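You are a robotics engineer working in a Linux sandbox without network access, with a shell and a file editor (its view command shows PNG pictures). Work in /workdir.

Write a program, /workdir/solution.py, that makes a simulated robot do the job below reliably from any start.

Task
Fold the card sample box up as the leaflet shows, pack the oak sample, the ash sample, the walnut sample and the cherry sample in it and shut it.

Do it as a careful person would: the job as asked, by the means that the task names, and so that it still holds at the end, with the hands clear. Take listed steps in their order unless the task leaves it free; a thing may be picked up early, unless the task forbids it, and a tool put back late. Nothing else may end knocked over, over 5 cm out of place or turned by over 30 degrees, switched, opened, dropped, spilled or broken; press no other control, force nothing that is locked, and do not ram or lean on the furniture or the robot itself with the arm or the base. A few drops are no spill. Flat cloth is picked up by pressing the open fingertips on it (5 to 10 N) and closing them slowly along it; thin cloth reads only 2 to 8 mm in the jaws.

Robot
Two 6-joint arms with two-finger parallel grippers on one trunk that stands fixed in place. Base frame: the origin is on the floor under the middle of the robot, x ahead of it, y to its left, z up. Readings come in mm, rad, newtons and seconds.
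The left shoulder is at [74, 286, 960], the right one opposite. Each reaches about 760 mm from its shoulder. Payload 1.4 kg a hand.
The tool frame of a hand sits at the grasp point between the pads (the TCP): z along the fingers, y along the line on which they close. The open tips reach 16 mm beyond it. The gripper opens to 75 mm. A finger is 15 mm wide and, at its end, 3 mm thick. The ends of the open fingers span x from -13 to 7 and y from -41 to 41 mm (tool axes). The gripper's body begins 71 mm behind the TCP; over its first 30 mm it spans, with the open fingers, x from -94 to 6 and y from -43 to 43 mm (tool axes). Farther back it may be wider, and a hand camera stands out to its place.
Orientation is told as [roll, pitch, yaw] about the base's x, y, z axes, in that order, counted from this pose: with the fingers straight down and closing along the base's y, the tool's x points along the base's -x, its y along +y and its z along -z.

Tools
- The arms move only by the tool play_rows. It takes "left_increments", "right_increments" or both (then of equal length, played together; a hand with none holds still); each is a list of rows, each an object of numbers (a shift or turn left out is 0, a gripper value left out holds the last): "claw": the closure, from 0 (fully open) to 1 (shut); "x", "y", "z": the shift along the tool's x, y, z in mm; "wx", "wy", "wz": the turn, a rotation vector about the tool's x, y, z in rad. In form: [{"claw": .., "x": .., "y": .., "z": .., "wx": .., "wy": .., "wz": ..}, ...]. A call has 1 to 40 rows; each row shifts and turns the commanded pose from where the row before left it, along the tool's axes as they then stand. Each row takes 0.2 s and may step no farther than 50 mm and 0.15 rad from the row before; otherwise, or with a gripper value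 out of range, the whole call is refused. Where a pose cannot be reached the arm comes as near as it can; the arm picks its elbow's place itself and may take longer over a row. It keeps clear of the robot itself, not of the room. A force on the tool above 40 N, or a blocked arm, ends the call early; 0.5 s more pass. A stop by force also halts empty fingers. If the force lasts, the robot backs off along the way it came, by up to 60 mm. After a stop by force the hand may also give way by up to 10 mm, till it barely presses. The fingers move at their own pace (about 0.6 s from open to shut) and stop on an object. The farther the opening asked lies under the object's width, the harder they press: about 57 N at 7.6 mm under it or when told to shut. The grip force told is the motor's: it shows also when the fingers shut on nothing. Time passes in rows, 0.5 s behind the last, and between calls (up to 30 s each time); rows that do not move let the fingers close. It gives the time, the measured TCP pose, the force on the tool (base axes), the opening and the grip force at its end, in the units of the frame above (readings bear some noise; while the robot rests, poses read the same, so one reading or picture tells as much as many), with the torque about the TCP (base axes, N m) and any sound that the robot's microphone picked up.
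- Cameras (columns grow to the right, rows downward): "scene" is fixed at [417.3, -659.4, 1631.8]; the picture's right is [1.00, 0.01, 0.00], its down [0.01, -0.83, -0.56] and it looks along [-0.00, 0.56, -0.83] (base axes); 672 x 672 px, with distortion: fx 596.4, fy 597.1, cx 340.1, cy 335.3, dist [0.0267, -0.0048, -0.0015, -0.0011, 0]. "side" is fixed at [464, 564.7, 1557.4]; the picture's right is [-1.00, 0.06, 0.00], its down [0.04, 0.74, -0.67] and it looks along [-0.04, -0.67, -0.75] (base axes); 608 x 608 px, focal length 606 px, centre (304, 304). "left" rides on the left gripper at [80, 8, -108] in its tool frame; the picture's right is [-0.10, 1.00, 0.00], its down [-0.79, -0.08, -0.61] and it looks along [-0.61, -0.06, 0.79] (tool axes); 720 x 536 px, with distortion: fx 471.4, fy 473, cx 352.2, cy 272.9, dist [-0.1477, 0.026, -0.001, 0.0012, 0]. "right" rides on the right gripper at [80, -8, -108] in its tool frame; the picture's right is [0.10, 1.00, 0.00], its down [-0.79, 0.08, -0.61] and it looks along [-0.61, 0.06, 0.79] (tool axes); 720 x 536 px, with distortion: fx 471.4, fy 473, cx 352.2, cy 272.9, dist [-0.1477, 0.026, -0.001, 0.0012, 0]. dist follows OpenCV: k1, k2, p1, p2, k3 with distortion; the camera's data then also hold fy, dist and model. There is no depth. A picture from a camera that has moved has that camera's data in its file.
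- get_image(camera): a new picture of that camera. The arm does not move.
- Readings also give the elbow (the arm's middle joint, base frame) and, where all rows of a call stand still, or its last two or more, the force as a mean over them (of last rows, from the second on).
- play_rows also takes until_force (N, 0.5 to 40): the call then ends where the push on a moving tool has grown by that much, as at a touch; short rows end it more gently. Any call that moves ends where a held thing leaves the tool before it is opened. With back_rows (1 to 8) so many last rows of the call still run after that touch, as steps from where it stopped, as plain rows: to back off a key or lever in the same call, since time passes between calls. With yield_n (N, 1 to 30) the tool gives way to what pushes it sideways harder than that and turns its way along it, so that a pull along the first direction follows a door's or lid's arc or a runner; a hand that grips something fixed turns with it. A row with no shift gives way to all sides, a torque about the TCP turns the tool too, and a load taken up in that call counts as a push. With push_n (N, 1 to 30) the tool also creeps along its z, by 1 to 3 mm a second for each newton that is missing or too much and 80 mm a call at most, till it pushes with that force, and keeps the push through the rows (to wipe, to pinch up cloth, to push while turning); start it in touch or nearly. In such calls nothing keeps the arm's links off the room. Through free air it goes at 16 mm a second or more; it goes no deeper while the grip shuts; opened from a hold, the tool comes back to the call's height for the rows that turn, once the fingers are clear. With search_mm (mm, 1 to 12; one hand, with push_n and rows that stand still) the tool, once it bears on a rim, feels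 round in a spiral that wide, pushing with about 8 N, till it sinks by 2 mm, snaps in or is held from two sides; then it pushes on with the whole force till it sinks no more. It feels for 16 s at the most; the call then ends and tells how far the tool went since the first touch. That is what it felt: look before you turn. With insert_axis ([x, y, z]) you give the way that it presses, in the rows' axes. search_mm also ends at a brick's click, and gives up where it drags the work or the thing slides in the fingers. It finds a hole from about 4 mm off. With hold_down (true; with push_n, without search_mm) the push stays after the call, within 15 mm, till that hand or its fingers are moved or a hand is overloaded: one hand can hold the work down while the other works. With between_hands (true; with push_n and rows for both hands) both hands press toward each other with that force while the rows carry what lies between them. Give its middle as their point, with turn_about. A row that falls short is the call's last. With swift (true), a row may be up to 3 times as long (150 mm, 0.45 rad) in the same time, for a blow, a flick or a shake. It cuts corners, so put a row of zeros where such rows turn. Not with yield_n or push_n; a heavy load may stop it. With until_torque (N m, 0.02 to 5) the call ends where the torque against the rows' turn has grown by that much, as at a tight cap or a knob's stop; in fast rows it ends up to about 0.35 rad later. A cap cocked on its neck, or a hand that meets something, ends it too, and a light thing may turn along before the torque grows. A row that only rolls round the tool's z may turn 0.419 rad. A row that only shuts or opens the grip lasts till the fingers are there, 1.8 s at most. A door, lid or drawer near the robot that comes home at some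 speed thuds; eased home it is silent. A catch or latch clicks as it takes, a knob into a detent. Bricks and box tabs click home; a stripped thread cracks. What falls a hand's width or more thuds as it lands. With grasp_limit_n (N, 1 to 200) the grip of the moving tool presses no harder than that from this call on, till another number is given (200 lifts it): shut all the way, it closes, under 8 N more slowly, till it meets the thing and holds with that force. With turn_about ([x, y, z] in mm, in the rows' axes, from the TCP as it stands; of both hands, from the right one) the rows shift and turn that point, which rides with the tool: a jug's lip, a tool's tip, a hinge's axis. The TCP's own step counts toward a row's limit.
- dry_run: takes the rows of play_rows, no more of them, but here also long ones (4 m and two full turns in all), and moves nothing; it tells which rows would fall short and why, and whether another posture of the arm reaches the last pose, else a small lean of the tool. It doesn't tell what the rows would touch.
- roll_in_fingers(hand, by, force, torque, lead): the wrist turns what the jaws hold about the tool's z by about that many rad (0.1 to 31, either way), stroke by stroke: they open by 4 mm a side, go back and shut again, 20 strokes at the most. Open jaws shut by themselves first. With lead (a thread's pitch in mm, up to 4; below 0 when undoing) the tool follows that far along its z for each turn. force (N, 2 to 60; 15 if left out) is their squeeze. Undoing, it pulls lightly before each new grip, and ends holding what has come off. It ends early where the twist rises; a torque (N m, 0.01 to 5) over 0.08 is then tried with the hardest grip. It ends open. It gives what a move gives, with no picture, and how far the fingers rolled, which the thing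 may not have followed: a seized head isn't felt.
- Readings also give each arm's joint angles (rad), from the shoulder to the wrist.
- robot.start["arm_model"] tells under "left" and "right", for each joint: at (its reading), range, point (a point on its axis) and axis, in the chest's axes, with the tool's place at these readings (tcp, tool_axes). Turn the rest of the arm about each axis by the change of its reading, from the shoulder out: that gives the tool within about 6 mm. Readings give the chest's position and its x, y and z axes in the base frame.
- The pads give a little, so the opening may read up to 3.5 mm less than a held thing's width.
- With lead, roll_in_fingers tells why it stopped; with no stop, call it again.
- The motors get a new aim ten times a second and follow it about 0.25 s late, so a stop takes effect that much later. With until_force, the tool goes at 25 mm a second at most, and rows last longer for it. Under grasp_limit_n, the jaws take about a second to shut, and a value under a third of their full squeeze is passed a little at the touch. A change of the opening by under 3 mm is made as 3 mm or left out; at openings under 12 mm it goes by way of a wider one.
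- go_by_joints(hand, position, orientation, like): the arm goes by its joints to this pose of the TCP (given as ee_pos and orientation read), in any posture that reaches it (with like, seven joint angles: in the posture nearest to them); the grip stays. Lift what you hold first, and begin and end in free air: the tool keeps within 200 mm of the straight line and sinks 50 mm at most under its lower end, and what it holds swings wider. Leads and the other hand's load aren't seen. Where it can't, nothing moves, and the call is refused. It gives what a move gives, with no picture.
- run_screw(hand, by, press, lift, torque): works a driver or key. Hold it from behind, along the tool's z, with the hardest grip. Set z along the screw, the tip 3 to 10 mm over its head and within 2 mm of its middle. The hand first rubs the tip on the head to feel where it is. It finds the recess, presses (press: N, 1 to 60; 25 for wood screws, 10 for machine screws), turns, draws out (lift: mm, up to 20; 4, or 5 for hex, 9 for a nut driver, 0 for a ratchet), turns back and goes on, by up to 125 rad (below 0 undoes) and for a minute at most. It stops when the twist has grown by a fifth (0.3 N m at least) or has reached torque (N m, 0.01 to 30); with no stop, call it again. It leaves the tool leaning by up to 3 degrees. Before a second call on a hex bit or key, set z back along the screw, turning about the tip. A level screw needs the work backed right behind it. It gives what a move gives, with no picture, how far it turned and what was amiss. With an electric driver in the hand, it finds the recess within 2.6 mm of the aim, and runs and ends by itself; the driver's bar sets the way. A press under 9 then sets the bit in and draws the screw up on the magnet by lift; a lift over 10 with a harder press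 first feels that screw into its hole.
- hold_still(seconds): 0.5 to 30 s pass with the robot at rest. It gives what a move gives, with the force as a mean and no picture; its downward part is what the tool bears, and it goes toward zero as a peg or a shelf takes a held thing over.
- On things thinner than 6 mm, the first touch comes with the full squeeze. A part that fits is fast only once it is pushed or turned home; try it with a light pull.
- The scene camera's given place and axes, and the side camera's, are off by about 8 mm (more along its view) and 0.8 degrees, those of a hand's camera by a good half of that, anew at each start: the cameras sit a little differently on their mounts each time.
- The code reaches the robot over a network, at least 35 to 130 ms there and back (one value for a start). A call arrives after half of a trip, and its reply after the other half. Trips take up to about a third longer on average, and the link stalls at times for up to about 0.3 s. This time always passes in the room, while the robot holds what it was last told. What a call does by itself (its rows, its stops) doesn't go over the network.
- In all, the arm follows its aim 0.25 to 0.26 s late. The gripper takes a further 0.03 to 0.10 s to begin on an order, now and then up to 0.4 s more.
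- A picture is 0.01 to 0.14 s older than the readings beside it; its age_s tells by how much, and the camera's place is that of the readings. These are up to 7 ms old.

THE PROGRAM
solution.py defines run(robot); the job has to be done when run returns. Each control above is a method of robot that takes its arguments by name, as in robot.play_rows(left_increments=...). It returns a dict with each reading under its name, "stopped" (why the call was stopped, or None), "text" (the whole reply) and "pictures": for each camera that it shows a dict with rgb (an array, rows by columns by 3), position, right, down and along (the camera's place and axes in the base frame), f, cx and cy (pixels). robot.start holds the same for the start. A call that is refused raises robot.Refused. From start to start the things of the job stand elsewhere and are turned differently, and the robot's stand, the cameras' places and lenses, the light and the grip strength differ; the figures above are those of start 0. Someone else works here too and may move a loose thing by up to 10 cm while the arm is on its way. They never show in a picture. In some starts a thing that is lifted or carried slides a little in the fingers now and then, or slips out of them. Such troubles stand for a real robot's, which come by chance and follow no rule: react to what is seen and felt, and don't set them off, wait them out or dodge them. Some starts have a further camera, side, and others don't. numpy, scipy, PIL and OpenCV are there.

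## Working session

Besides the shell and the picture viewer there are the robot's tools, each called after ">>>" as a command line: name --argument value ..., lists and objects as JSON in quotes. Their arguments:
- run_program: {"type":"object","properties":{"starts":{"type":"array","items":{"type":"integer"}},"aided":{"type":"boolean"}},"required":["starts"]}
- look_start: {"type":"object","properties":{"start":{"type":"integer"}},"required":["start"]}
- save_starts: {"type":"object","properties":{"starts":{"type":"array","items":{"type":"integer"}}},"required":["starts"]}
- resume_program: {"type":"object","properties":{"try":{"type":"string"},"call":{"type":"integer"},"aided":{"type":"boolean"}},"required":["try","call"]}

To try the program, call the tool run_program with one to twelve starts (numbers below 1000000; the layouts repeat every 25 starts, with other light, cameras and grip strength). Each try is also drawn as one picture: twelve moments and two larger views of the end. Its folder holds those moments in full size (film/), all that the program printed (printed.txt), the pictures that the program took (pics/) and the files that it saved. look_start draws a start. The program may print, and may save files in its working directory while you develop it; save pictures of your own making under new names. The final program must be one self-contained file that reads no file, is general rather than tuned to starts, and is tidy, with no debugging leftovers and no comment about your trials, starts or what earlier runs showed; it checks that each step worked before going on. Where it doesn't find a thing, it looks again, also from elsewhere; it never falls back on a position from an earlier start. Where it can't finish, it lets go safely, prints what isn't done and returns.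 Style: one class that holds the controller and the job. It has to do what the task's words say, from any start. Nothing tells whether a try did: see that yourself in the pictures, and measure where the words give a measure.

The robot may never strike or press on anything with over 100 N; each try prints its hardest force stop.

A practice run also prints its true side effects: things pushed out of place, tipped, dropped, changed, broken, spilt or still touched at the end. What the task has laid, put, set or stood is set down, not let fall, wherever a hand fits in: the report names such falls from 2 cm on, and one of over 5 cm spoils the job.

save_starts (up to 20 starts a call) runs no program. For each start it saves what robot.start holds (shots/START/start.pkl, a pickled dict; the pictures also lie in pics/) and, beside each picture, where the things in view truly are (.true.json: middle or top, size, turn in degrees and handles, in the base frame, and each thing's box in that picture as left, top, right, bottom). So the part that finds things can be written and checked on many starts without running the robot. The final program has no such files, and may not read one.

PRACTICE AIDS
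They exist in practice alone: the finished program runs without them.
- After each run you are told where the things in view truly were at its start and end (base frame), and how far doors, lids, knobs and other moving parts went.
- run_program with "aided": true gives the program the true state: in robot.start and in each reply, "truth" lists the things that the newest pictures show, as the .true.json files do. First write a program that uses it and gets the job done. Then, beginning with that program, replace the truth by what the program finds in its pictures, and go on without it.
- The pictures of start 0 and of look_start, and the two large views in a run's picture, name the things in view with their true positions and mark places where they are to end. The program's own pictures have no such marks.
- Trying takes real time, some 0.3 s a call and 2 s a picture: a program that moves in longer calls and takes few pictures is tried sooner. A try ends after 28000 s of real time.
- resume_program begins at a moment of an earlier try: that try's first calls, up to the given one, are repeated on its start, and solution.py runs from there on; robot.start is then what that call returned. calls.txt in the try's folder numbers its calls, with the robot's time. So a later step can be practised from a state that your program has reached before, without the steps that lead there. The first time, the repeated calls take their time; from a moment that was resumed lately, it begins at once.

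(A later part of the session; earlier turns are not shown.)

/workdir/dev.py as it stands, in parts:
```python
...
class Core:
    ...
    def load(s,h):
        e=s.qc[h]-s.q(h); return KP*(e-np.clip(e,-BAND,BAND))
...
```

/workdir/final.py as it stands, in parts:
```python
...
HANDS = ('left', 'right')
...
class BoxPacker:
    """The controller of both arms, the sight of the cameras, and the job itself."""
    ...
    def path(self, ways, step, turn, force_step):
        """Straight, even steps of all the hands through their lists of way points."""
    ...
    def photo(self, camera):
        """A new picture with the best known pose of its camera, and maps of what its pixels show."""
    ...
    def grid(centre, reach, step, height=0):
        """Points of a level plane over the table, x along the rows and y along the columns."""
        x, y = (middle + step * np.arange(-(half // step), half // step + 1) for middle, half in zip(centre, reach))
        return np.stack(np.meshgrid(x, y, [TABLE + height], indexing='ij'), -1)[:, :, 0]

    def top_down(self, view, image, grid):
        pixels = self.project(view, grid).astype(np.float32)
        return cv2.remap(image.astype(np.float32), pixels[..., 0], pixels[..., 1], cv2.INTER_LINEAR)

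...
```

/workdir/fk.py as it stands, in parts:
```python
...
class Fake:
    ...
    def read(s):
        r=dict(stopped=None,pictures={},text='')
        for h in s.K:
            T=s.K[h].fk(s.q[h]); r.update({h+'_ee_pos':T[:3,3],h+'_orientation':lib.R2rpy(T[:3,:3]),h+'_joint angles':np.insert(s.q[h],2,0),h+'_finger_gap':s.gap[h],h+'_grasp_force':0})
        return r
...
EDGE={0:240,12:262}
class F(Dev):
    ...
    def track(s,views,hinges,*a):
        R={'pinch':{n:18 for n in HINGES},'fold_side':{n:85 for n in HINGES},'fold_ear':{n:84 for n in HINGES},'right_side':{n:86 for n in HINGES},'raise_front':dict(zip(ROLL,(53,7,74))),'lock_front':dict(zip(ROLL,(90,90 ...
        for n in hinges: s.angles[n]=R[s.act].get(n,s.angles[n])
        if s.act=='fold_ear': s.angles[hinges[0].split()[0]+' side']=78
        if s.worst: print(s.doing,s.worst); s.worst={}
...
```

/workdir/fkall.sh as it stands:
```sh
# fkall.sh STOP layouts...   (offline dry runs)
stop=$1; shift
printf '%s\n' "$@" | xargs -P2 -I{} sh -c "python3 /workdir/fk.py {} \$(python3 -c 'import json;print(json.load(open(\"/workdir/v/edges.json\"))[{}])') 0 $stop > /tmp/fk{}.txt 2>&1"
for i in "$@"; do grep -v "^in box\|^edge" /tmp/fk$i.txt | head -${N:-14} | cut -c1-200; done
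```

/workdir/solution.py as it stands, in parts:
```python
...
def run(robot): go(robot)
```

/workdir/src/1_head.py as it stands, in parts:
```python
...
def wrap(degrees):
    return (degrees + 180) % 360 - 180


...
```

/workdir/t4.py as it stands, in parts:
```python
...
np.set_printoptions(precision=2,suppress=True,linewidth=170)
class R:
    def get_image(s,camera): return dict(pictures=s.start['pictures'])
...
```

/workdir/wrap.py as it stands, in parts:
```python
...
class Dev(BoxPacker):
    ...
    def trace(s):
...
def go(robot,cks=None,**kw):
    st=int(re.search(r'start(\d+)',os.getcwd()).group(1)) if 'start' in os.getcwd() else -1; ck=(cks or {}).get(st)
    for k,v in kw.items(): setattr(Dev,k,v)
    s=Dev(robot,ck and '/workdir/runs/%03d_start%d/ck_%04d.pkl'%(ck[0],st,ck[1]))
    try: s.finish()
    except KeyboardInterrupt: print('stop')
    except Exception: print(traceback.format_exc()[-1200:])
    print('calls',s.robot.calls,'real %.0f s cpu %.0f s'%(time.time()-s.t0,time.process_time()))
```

```bash
cd /workdir && sed -i 's/^class R:/class R:\n    Refused=Exception/' t1.py t3.py t4.py && python3 - <<'E'
import sys; sys.path.insert(0,'/workdir')
import pickle,json,numpy as np
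from final import *
class R:
    Refused=Exception
    def get_image(s,camera): return dict(pictures=s.start['pictures'])
out=[]
for i in range(25):
    r=R(); r.start=pickle.load(open(f'/workdir/shots/{i}/start.pkl','rb')); s=BoxPacker(r); e=[]
    for c in r.start['pictures']:
        if c in HANDS: continue
        v=s.photo(c); grid=s.grid((260,0),(110,450),2); t,f=(s.top_down(v,im,grid) for im in (v.card<-.3,v.colour[...,1]<-.3)); votes=(t[3:]*f[:-3]).sum(1); e.append(int(grid[np.argmax(gaussian_filter1d(votes,1)),0,0]+3))
    out.append(max(e)); print(i,e,end='; ')
json.dump(out,open('/workdir/v/edges.json','w'))
E
echo; time sh fkall.sh creasing $(seq 0 24)
```

```text
0 [245, 267]; 1 [245, 257]; 2 [291, 257]; 3 [169, 259]; 4 [271, 253]; 5 [315, 307]; 6 [225, 205]; 7 [187, 201]; 8 [299, 295]; 9 [263, 267]; 10 [309, 313]; 11 [187, 219]; 12 [255, 195]; 13 [179, 309]; 14 [271, 265]; 15 [261, 245]; 16 [225, 263]; 17 [257, 259]; 18 [209, 263]; 19 [209, 215]; 20 [311, 215]; 21 [153, 263]; 22 [211, 203]; 23 [315, 319]; 24 [261, 269]; 
   right oak [530,-312,-48] (270, 6) -> [420,-390,166]
   left cherry [460,254,-179] (0, 6) -> [420,390,-166]
   left walnut [365,234,-176] (0, 6) -> [330,345,-171]
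0 calls 120 {}
   right ash [425,-283,-112] (270, 6) -> [420,-390,166]
   left walnut [309,160,-158] (270, 6) -> [405,390,-165]
1 calls 109 {}
   right ash [428,-258,71] (90, 6) -> [420,-390,166]
2 calls 92 {}
   right ash [473,-299,-89] (270, 6) -> [420,-390,166]
3 calls 86 {}
   right ash [300,-210,-62] (270, 6) -> [420,-390,166]
   left walnut [392,334,68] (90, 6) -> [420,390,-166]
4 calls 104 {}
   left walnut [405,203,81] (90, 6) -> [420,390,-166]
5 calls 98 {}
   right ash [398,-295,-44] (180, 6) -> [420,-390,166]
6 calls 89 {}
7 calls 72 {}
   left walnut [417,335,117] (90, 6) -> [420,390,-166]
8 calls 98 {}
   left cherry [527,174,-86] (270, 6) -> [405,390,-165]
9 calls 95 {}
10 calls 81 {}
   left cherry [548,124,-61] (180, 6) -> [420,390,-166]
11 calls 101 {}
   left cherry [485,234,-70] (270, 6) -> [420,450,-157]
12 calls 85 {}
   right oak [492,-314,-10] (180, 6) -> [420,-390,166]
13 calls 96 {}
14 calls 82 {}
   right oak [333,-243,-121] (270, 6) -> [420,-390,166]
   right ash [532,-269,-105] (270, 6) -> [330,-435,153]
15 calls 116 {}
   left cherry [472,186,143] (0, 6) -> [420,390,-166]
   left walnut [355,116,88] (90, 6) -> [330,435,-153]
16 calls 124 {}
   left cherry [433,237,28] (180, 6) -> [390,360,-170]
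17 calls 89 {}
   left walnut [313,-42,101] (0, 6) -> [420,390,-166]
18 calls 95 {}
   right oak [487,-287,-168] (0, 6) -> [495,-375,170]
19 calls 92 {}
20 calls 78 {}
21 calls 89 {}
   right ash [508,-248,162] (0, 6) -> [420,-390,166]
22 calls 98 {}
   left walnut [353,194,-165] (0, 6) -> [405,390,-165]
23 calls 106 {}
24 calls 75 {}
real	2m31.160s
user	4m14.197s
sys	0m2.306s
```

```bash
cd /workdir && python3 - <<'E'
s=open('wrap.py').read()
s=s.replace("    s=Dev(robot,ck and","    import sys; out=sys.stdout; sys.stdout=open('log.txt','w',buffering=1)\n    s=Dev(robot,ck and")
s=s.replace("time.process_time()))","time.process_time())); sys.stdout=out; print(s.doing)")
open('wrap.py','w').write(s)
E
cat solution.py
```

```text
import sys; sys.path.insert(0,'/workdir')
from wrap import go
def run(robot): go(robot)
```

>>> run_program --starts '[0,4,23]' --aided true

```text
start 0: the program ran to its end; ended at 1225 s after 782 calls; force stops 2, the hardest at 40 N; side effects: none; picture: runs/058_start0/film.png
truly, at the start (base frame, mm): card sample box middle [395.0, -117.0, 741.0], turned -24.0 degrees; oak sample middle [530.0, -312.0, 748.0], turned 42.0 degrees; card sample box inside top [396.0, -116.0, 743.0], turned -24.0 degrees; ash sample middle [514.0, -468.0, 748.0], turned -172.0 degrees; walnut sample middle [365.0, 234.0, 748.0], turned -86.0 degrees; cherry sample middle [460.0, 254.0, 748.0], turned -89.0 degrees; card sample box left back ear middle [329.0, 21.0, 741.0], turned to 0.0 degrees (shut 90.0, open 0.0); card sample box left lid wing middle [379.0, 108.0, 741.0], turned to 0.0 degrees (shut 90.0, open 0.0); card sample box left side middle [289.0, -71.0, 741.0], turned to 0.0 degrees (shut 90.0, open 0.0);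 card sample box back wall middle [435.0, -25.0, 741.0], turned to -0.0 degrees (shut 90.0, open 0.0); card sample box lid middle [474.0, 62.0, 741.0], turned to 0.0 degrees (shut 90.0, open 0.0); card sample box left front ear middle [248.0, -165.0, 741.0], turned to -0.0 degrees (shut 90.0, open 0.0); card sample box lid flap middle [510.0, 146.0, 741.0], turned to 0.0 degrees (shut 90.0, open 0.0); card sample box front wall middle [354.0, -210.0, 741.0], turned to -0.0 degrees (shut 90.0, open 0.0); card sample box inner wall middle [332.0, -259.0, 741.0], turned to 0.0 degrees (shut 90.0, open 0.0); card sample box right back ear middle [541.0, -72.0, 741.0], turned to 0.0 degrees (shut 90.0, open 0.0)
truly, at the end (base frame, mm): card sample box middle [405.0, -116.0, 742.0], turned -6.0 degrees; oak sample middle [426.0, -392.0, 748.0], turned -15.0 degrees; card sample box inside top [405.0, -114.0, 743.0], turned -6.0 degrees; ash sample middle [514.0, -468.0, 748.0], turned -172.0 degrees; walnut sample middle [350.0, 341.0, 748.0], turned -81.0 degrees; cherry sample middle [438.0, 384.0, 748.0], turned -77.0 degrees; card sample box inner wall middle [388.0, -268.0, 750.0], turned to 20.1 degrees (shut 90.0, open 0.0); card sample box lid flap middle [436.0, 170.0, 746.0], turned to 11.9 degrees (shut 90.0, open 0.0); card sample box wall top middle [391.0, -243.0, 742.0], turned to 1.5 degrees (shut 90.0, open 0.0); card sample box left front ear middle [325.0, -185.0, 774.0], turned to 81.5 degrees (shut 90.0, open 0.0); card sample box right front ear middle [462.0, -200.0, 769.0], turned to 82.2 degrees (shut 90.0, open 0.0); card sample box left lid wing middle [322.0, 94.0, 745.0], turned to 11.3 degrees (shut 90.0, open 0.0); card sample box front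 wall middle [394.0, -216.0, 742.0], turned to 0.0 degrees (shut 90.0, open 0.0); card sample box lid middle [426.0, 80.0, 742.0], turned to -0.0 degrees (shut 90.0, open 0.0); card sample box left back ear middle [339.0, -32.0, 773.0], turned to 84.8 degrees (shut 90.0, open 0.0); card sample box right side middle [499.0, -126.0, 765.0], turned to 81.8 degrees (shut 90.0, open 0.0)
truly, parts that move: card sample box left back ear turns from 90 (shut) to 0 (open) degrees: 0 at the start, -36 to 154.8 on the way, 84.8 at the end; card sample box left lid wing turns from 90 (shut) to 0 (open) degrees: 0 at the start, 0 to 27.5 on the way, 11.3 at the end; card sample box left side turns from 90 (shut) to 0 (open) degrees: 0 at the start, 0 to 149 on the way, 70.8 at the end; card sample box back wall turns from 90 (shut) to 0 (open) degrees: -0 at the start, -0.1 to 0.1 on the way, 0 at the end; card sample box lid turns from 90 (shut) to 0 (open) degrees: 0 at the start, 0 to 0.1 on the way, -0 at the end; card sample box left front ear turns from 90 (shut) to 0 (open) degrees: -0 at the start, -36 to 155.5 on the way, 81.5 at the end; card sample box lid flap turns from 90 (shut) to 0 (open) degrees: 0 at the start, 0 to 33.8 on the way, 11.9 at the end; card sample box front wall turns from 90 (shut) to 0 (open) degrees: -0 at the start, -0.3 to 0.3 on the way, 0 at the end
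setting the far side upright

start 4: the program ran to its end; ended at 1140 s after 701 calls; force stops 0; side effects: none; picture: runs/058_start4/film.png
truly, at the start (base frame, mm): card sample box middle [487.0, 102.0, 741.0], turned 168.0 degrees; oak sample middle [598.0, -271.0, 748.0], turned 45.0 degrees; card sample box inside top [486.0, 100.0, 743.0], turned 168.0 degrees; ash sample middle [300.0, -210.0, 748.0], turned 28.0 degrees; walnut sample middle [392.0, 334.0, 748.0], turned 158.0 degrees; cherry sample middle [515.0, 566.0, 748.0], turned -171.0 degrees; card sample box right lid wing middle [342.0, -71.0, 741.0], turned to 0.0 degrees (shut 90.0, open 0.0); card sample box right back ear middle [353.0, 28.0, 741.0], turned to 0.0 degrees (shut 90.0, open 0.0); card sample box right front ear middle [395.0, 226.0, 741.0], turned to -0.0 degrees (shut 90.0, open 0.0); card sample box right side middle [373.0, 126.0, 741.0], turned to 0.0 degrees (shut 90.0, open 0.0); card sample box lid middle [445.0, -90.0, 741.0], turned to 0.0 degrees (shut 90.0, open 0.0); card sample box back wall middle [465.0, 3.0, 741.0], turned to -0.0 degrees (shut 90.0, open 0.0); card sample box lid flap middle [426.0, -179.0, 741.0], turned to 0.0 degrees (shut 90.0, open 0.0); card sample box wall top middle [514.0, 227.0, 741.0], turned to -0.0 degrees (shut 90.0, open 0.0); card sample box front wall middle [508.0, 200.0, 741.0], turned to -0.0 degrees (shut 90.0, open 0.0); card sample box inner wall middle [519.0, 253.0, 741.0], turned to 0.0 degrees (shut 90.0, open 0.0)
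truly, at the end (base frame, mm): card sample box middle [401.0, 119.0, 742.0], turned -172.0 degrees; oak sample middle [598.0, -271.0, 748.0], turned 45.0 degrees; card sample box inside top [401.0, 117.0, 743.0], turned -172.0 degrees; ash sample middle [438.0, -386.0, 748.0], turned -14.0 degrees; walnut sample middle [425.0, 393.0, 748.0], turned -166.0 degrees; cherry sample middle [515.0, 566.0, 748.0], turned -171.0 degrees; card sample box inner wall middle [380.0, 270.0, 751.0], turned to 21.2 degrees (shut 90.0, open 0.0); card sample box wall top middle [383.0, 246.0, 742.0], turned to 2.7 degrees (shut 90.0, open 0.0); card sample box left front ear middle [456.0, 203.0, 769.0], turned to 83.4 degrees (shut 90.0, open 0.0); card sample box lid flap middle [439.0, -165.0, 747.0], turned to 15.6 degrees (shut 90.0, open 0.0); card sample box right front ear middle [320.0, 183.0, 773.0], turned to 86.7 degrees (shut 90.0, open 0.0); card sample box front wall middle [387.0, 218.0, 742.0], turned to 0.0 degrees (shut 90.0, open 0.0); card sample box right lid wing middle [324.0, -93.0, 746.0], turned to 15.3 degrees (shut 90.0, open 0.0); card sample box lid middle [427.0, -76.0, 742.0], turned to -0.0 degrees (shut 90.0, open 0.0); card sample box left side middle [495.0, 131.0, 765.0], turned to 81.9 degrees (shut 90.0, open 0.0); card sample box right back ear middle [338.0, 35.0, 773.0], turned to 86.6 degrees (shut 90.0, open 0.0)
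truly, parts that move: card sample box right lid wing turns from 90 (shut) to 0 (open) degrees: 0 at the start, 0 to 37.5 on the way, 15.3 at the end; card sample box right back ear turns from 90 (shut) to 0 (open) degrees: 0 at the start, -46.2 to 157 on the way, 86.6 at the end; card sample box right front ear turns from 90 (shut) to 0 (open) degrees: -0 at the start, -46.3 to 160.8 on the way, 86.7 at the end; card sample box right side turns from 90 (shut) to 0 (open) degrees: 0 at the start, 0 to 151.8 on the way, 72.3 at the end; card sample box lid turns from 90 (shut) to 0 (open) degrees: 0 at the start, -0.1 to 0.3 on the way, -0 at the end; card sample box back wall turns from 90 (shut) to 0 (open) degrees: -0 at the start, -0.3 to 0.7 on the way, 0 at the end; card sample box lid flap turns from 90 (shut) to 0 (open) degrees: 0 at the start, 0 to 37.8 on the way, 15.6 at the end; card sample box wall top turns from 90 (shut) to 0 (open) degrees: -0 at the start, -0.1 to 15 on the way, 2.7 at the end
setting the far side upright

start 23: the program ran to its end; ended at 738 s after 438 calls; force stops 1, the hardest at 40 N; side effects: none; picture: runs/058_start23/film.png
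truly, at the start (base frame, mm): card sample box middle [461.0, -178.0, 741.0], turned -40.0 degrees; oak sample middle [621.0, -424.0, 748.0], turned 17.0 degrees; card sample box inside top [462.0, -177.0, 743.0], turned -40.0 degrees; ash sample middle [421.0, -472.0, 748.0], turned -24.0 degrees; walnut sample middle [353.0, 194.0, 748.0], turned -75.0 degrees; cherry sample middle [493.0, 341.0, 748.0], turned 152.0 degrees; card sample box left back ear middle [437.0, -27.0, 741.0], turned to 0.0 degrees (shut 90.0, open 0.0); card sample box left side middle [372.0, -103.0, 741.0], turned to 0.0 degrees (shut 90.0, open 0.0); card sample box left lid wing middle [508.0, 42.0, 741.0], turned to 0.0 degrees (shut 90.0, open 0.0); card sample box left front ear middle [306.0, -182.0, 741.0], turned to -0.0 degrees (shut 90.0, open 0.0); card sample box inner wall middle [361.0, -297.0, 741.0], turned to 0.0 degrees (shut 90.0, open 0.0); card sample box back wall middle [526.0, -101.0, 741.0], turned to -0.0 degrees (shut 90.0, open 0.0); card sample box wall top middle [378.0, -276.0, 741.0], turned to -0.0 degrees (shut 90.0, open 0.0); card sample box lid middle [587.0, -28.0, 741.0], turned to 0.0 degrees (shut 90.0, open 0.0); card sample box front wall middle [396.0, -255.0, 741.0], turned to -0.0 degrees (shut 90.0, open 0.0); card sample box right front ear middle [483.0, -331.0, 741.0], turned to -0.0 degrees (shut 90.0, open 0.0)
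truly, at the end (base frame, mm): card sample box middle [407.0, -113.0, 742.0], turned 2.0 degrees; oak sample middle [621.0, -424.0, 748.0], turned 17.0 degrees; card sample box inside top [407.0, -112.0, 743.0], turned 2.0 degrees; ash sample middle [421.0, -472.0, 748.0], turned -24.0 degrees; walnut sample middle [411.0, 402.0, 748.0], turned -71.0 degrees; cherry sample middle [493.0, 341.0, 748.0], turned 152.0 degrees; card sample box lid flap middle [398.0, 174.0, 741.0], turned to 0.0 degrees (shut 90.0, open 0.0); card sample box inner wall middle [412.0, -268.0, 742.0], turned to 0.1 degrees (shut 90.0, open 0.0); card sample box wall top middle [411.0, -241.0, 742.0], turned to -0.1 degrees (shut 90.0, open 0.0); card sample box front wall middle [410.0, -214.0, 742.0], turned to 0.0 degrees (shut 90.0, open 0.0); card sample box lid middle [401.0, 83.0, 742.0], turned to -0.0 degrees (shut 90.0, open 0.0); card sample box left lid wing middle [295.0, 82.0, 742.0], turned to 0.0 degrees (shut 90.0, open 0.0); card sample box left front ear middle [295.0, -220.0, 742.0], turned to 0.1 degrees (shut 90.0, open 0.0); card sample box right front ear middle [525.0, -212.0, 747.0], turned to -0.0 degrees (shut 90.0, open 0.0); card sample box right lid wing middle [506.0, 89.0, 742.0], turned to 0.0 degrees (shut 90.0, open 0.0); card sample box back wall middle [404.0, -13.0, 742.0], turned to 0.0 degrees (shut 90.0, open 0.0)
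truly, parts that move: card sample box left back ear turns from 90 (shut) to 0 (open) degrees: 0 at the start, 0 to 0.1 on the way, 0.1 at the end; card sample box left side turns from 90 (shut) to 0 (open) degrees: 0 at the start, 0 to 12.7 on the way, 0 at the end; card sample box left lid wing turns from 90 (shut) to 0 (open) degrees: 0 at the start, 0 to 0 on the way, 0 at the end; card sample box left front ear turns from 90 (shut) to 0 (open) degrees: -0 at the start, -0 to 0.1 on the way, 0.1 at the end; card sample box inner wall turns from 90 (shut) to 0 (open) degrees: 0 at the start, 0 to 0.1 on the way, 0.1 at the end; card sample box back wall turns from 90 (shut) to 0 (open) degrees: -0 at the start, -0 to -0 on the way, 0 at the end; card sample box wall top turns from 90 (shut) to 0 (open) degrees: -0 at the start, -0.1 to -0 on the way, -0.1 at the end; card sample box lid turns from 90 (shut) to 0 (open) degrees: 0 at the start, 0 to 0 on the way, -0 at the end
creasing the near side
```

```bash
cd /workdir; for i in 0 4 23; do echo "== $i"; cut -c1-170 runs/058_start$i/log.txt; done
```

```text
== 0
calib place err [-12.2   2.6   0.6] | l n6 res [0.8 1.2 0.4] cam [-2.1 -3.7 -0.5] | r n6 res [0.3 0.8 0.7] cam [-0.6  4.9  0.3]
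edge 247 home [406,-115,93] samples err ['[0,0,0]', '[1,2,-1]', '[-1,0,0]', '[1,2,1]']
149 slide> [8,3,-6] 
172 slide> [9,2,-1] 
calib place err [-18.6   3.3   0.5] | l n15 res [0.7 0.6 0.7] cam [-1.9 -3.5 -0.8] | r n15 res [0.7 0.6 0.6] cam [-0.9  5.   0.3]
242 pinch> [7,1,-1] fs=4
Stopped while creasing the far side: stopped in row 5 (right hand): the force on the tool passed its limit at 40 N (the readings are from after the stop); the commanded p
   back_off at call 251 pinch
261 pinch> [5,1,-1] fs=11
278 pinch> [0,2,-1] 
295 pinch> [-5,3,-2] 
312 pinch> [-6,4,-2] ns=10
332 pinch> [-6,5,-2] iw=20
350 pinch> [-2,4,-3] Fw=10
Stopped while sliding the box to its working place: stopped in row 1 (right hand): the force on the tool passed its limit at 40 N (the readings are from after the stop); 
   back_off at call 354 slide
365 slide> [-2,5,-2] 
383 pinch> [-6,3,-2] 
401 pinch> [-8,3,-2] Nw=11
419 pinch> [-7,5,-2] flap=12
459 fold_side> [-8,4,-2] fs=81 ffe=-7 fbe=-7
499 fold_side> [-7,4,-2] ns=83 nfe=-16 nbe=-16
535 fold_ear> [-7,4,-2] fs=70 fbe=79
573 fold_ear> [-7,4,-2] ns=74 nbe=85
607 fold_ear> [-7,4,-1] fs=73 ffe=82
644 fold_ear> [-7,4,-1] ns=71 nfe=82
668 right_side> [-8,3,-2] fs=82
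691 right_side> [-12,2,-5] 
715 right_side> [-19,2,-8] 
735 slide> [-15,2,-5] 
755 slide> [-11,1,-5] 
780 right_side> [-20,2,-9] 
Not finished: gave up while setting the far side upright (4 tries did not do it); this and the later steps are not done.
   back_off at call 780 right_side
calls 782 real 1374 s cpu 55 s
== 4
calib place err [ -8.7  -5.4 359.4] | l n5 res [0.7 0.3 0.9] cam [ 4.  -1.7 -4.9] | r n6 res [0.4 0.6 0.5] cam [4.8 0.5 9. ]
edge 249 home [408,115,-93] samples err ['[-1,-2,1]', '[2,7,2]', '[-3,0,0]', '[1,0,1]']
124 slide> [26,-5,-4] 
147 slide> [4,0,-1] 
calib place err [-12.3  -5.  359. ] | l n14 res [1.  0.5 0.6] cam [ 4.2 -1.2 -4.5] | r n15 res [0.5 0.4 0.5] cam [4.7 0.4 9.7]
217 pinch> [5,0,-2] fs=5
234 pinch> [-1,-1,0] fs=17
251 pinch> [-6,-2,0] ns=3
268 pinch> [-3,-3,-1] ns=10
288 pinch> [-6,-16,-1] wt=3 iw=21
306 pinch> [-8,-14,-2] Fw=16
323 slide> [0,-5,0] 
341 pinch> [0,-5,0] Nw=15
359 pinch> [0,-4,0] flap=16
399 fold_side> [-1,-4,0] fs=81 ffe=-6 fbe=-7
436 fold_side> [0,-3,0] ns=84 nfe=-23 nbe=-23
470 fold_ear> [0,-3,0] fs=69 fbe=80
511 fold_ear> [0,-3,0] ns=78 nbe=87
545 fold_ear> [-1,-3,0] fs=73 ffe=84
578 fold_ear> [-1,-3,0] ns=73 nfe=78
603 fold_ear> [-1,-2,0] nfe=87
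627 right_side> [-2,-2,1] fs=82
650 right_side> [-4,-1,2] 
674 right_side> [-11,0,6] 
699 right_side> [-20,-1,10] 
Not finished: gave up while setting the far side upright (4 tries did not do it); this and the later steps are not done.
   back_off at call 699 right_side
calls 701 real 1282 s cpu 51 s
== 23
calib place err [-16.1  -2.5   0.5] | l n4 res [0.8 1.3 1.9] cam [  6.1  -4.6 -10.1] | r n6 res [0.2 0.5 0.7] cam [-3.8  3.9 -5.2]
edge 293 home [390,-115,93] samples err ['[0,-1,0]', '[3,3,0]', '[-1,0,0]', '[0,14,-1]']
122 slide> [27,-4,-9] 
148 slide> [12,0,-5] 
171 slide> [10,1,-2] 
191 slide> [-1,1,-1] 
calib place err [-26.3   0.5   0. ] | l n13 res [1.5 2.4 1. ] cam [ 5.5 -5.7 -8.3] | r n15 res [0.5 0.4 0.5] cam [-3.8  4.1 -5.2]
260 pinch> [-6,3,-1] fs=5
Stopped while creasing the far side: stopped in row 3 (right hand): the force on the tool passed its limit at 40 N (the readings are from after the stop); the commanded p
   back_off at call 263 pinch
273 pinch> [-8,3,-1] 
290 pinch> [-21,4,-6] fs=8
311 slide> [-2,3,-1] 
328 pinch> [-12,3,-3] fs=14
348 slide> [1,0,0] 
365 pinch> [-5,1,0] 
382 pinch> [-11,3,-1] 
402 slide> [2,0,0] 
419 pinch> [-4,1,-1] 
436 pinch> [-9,2,-1] 
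Not finished: gave up while creasing the near side (4 tries did not do it); this and the later steps are not done.
   back_off at call 436 pinch
calls 438 real 771 s cpu 42 s
```

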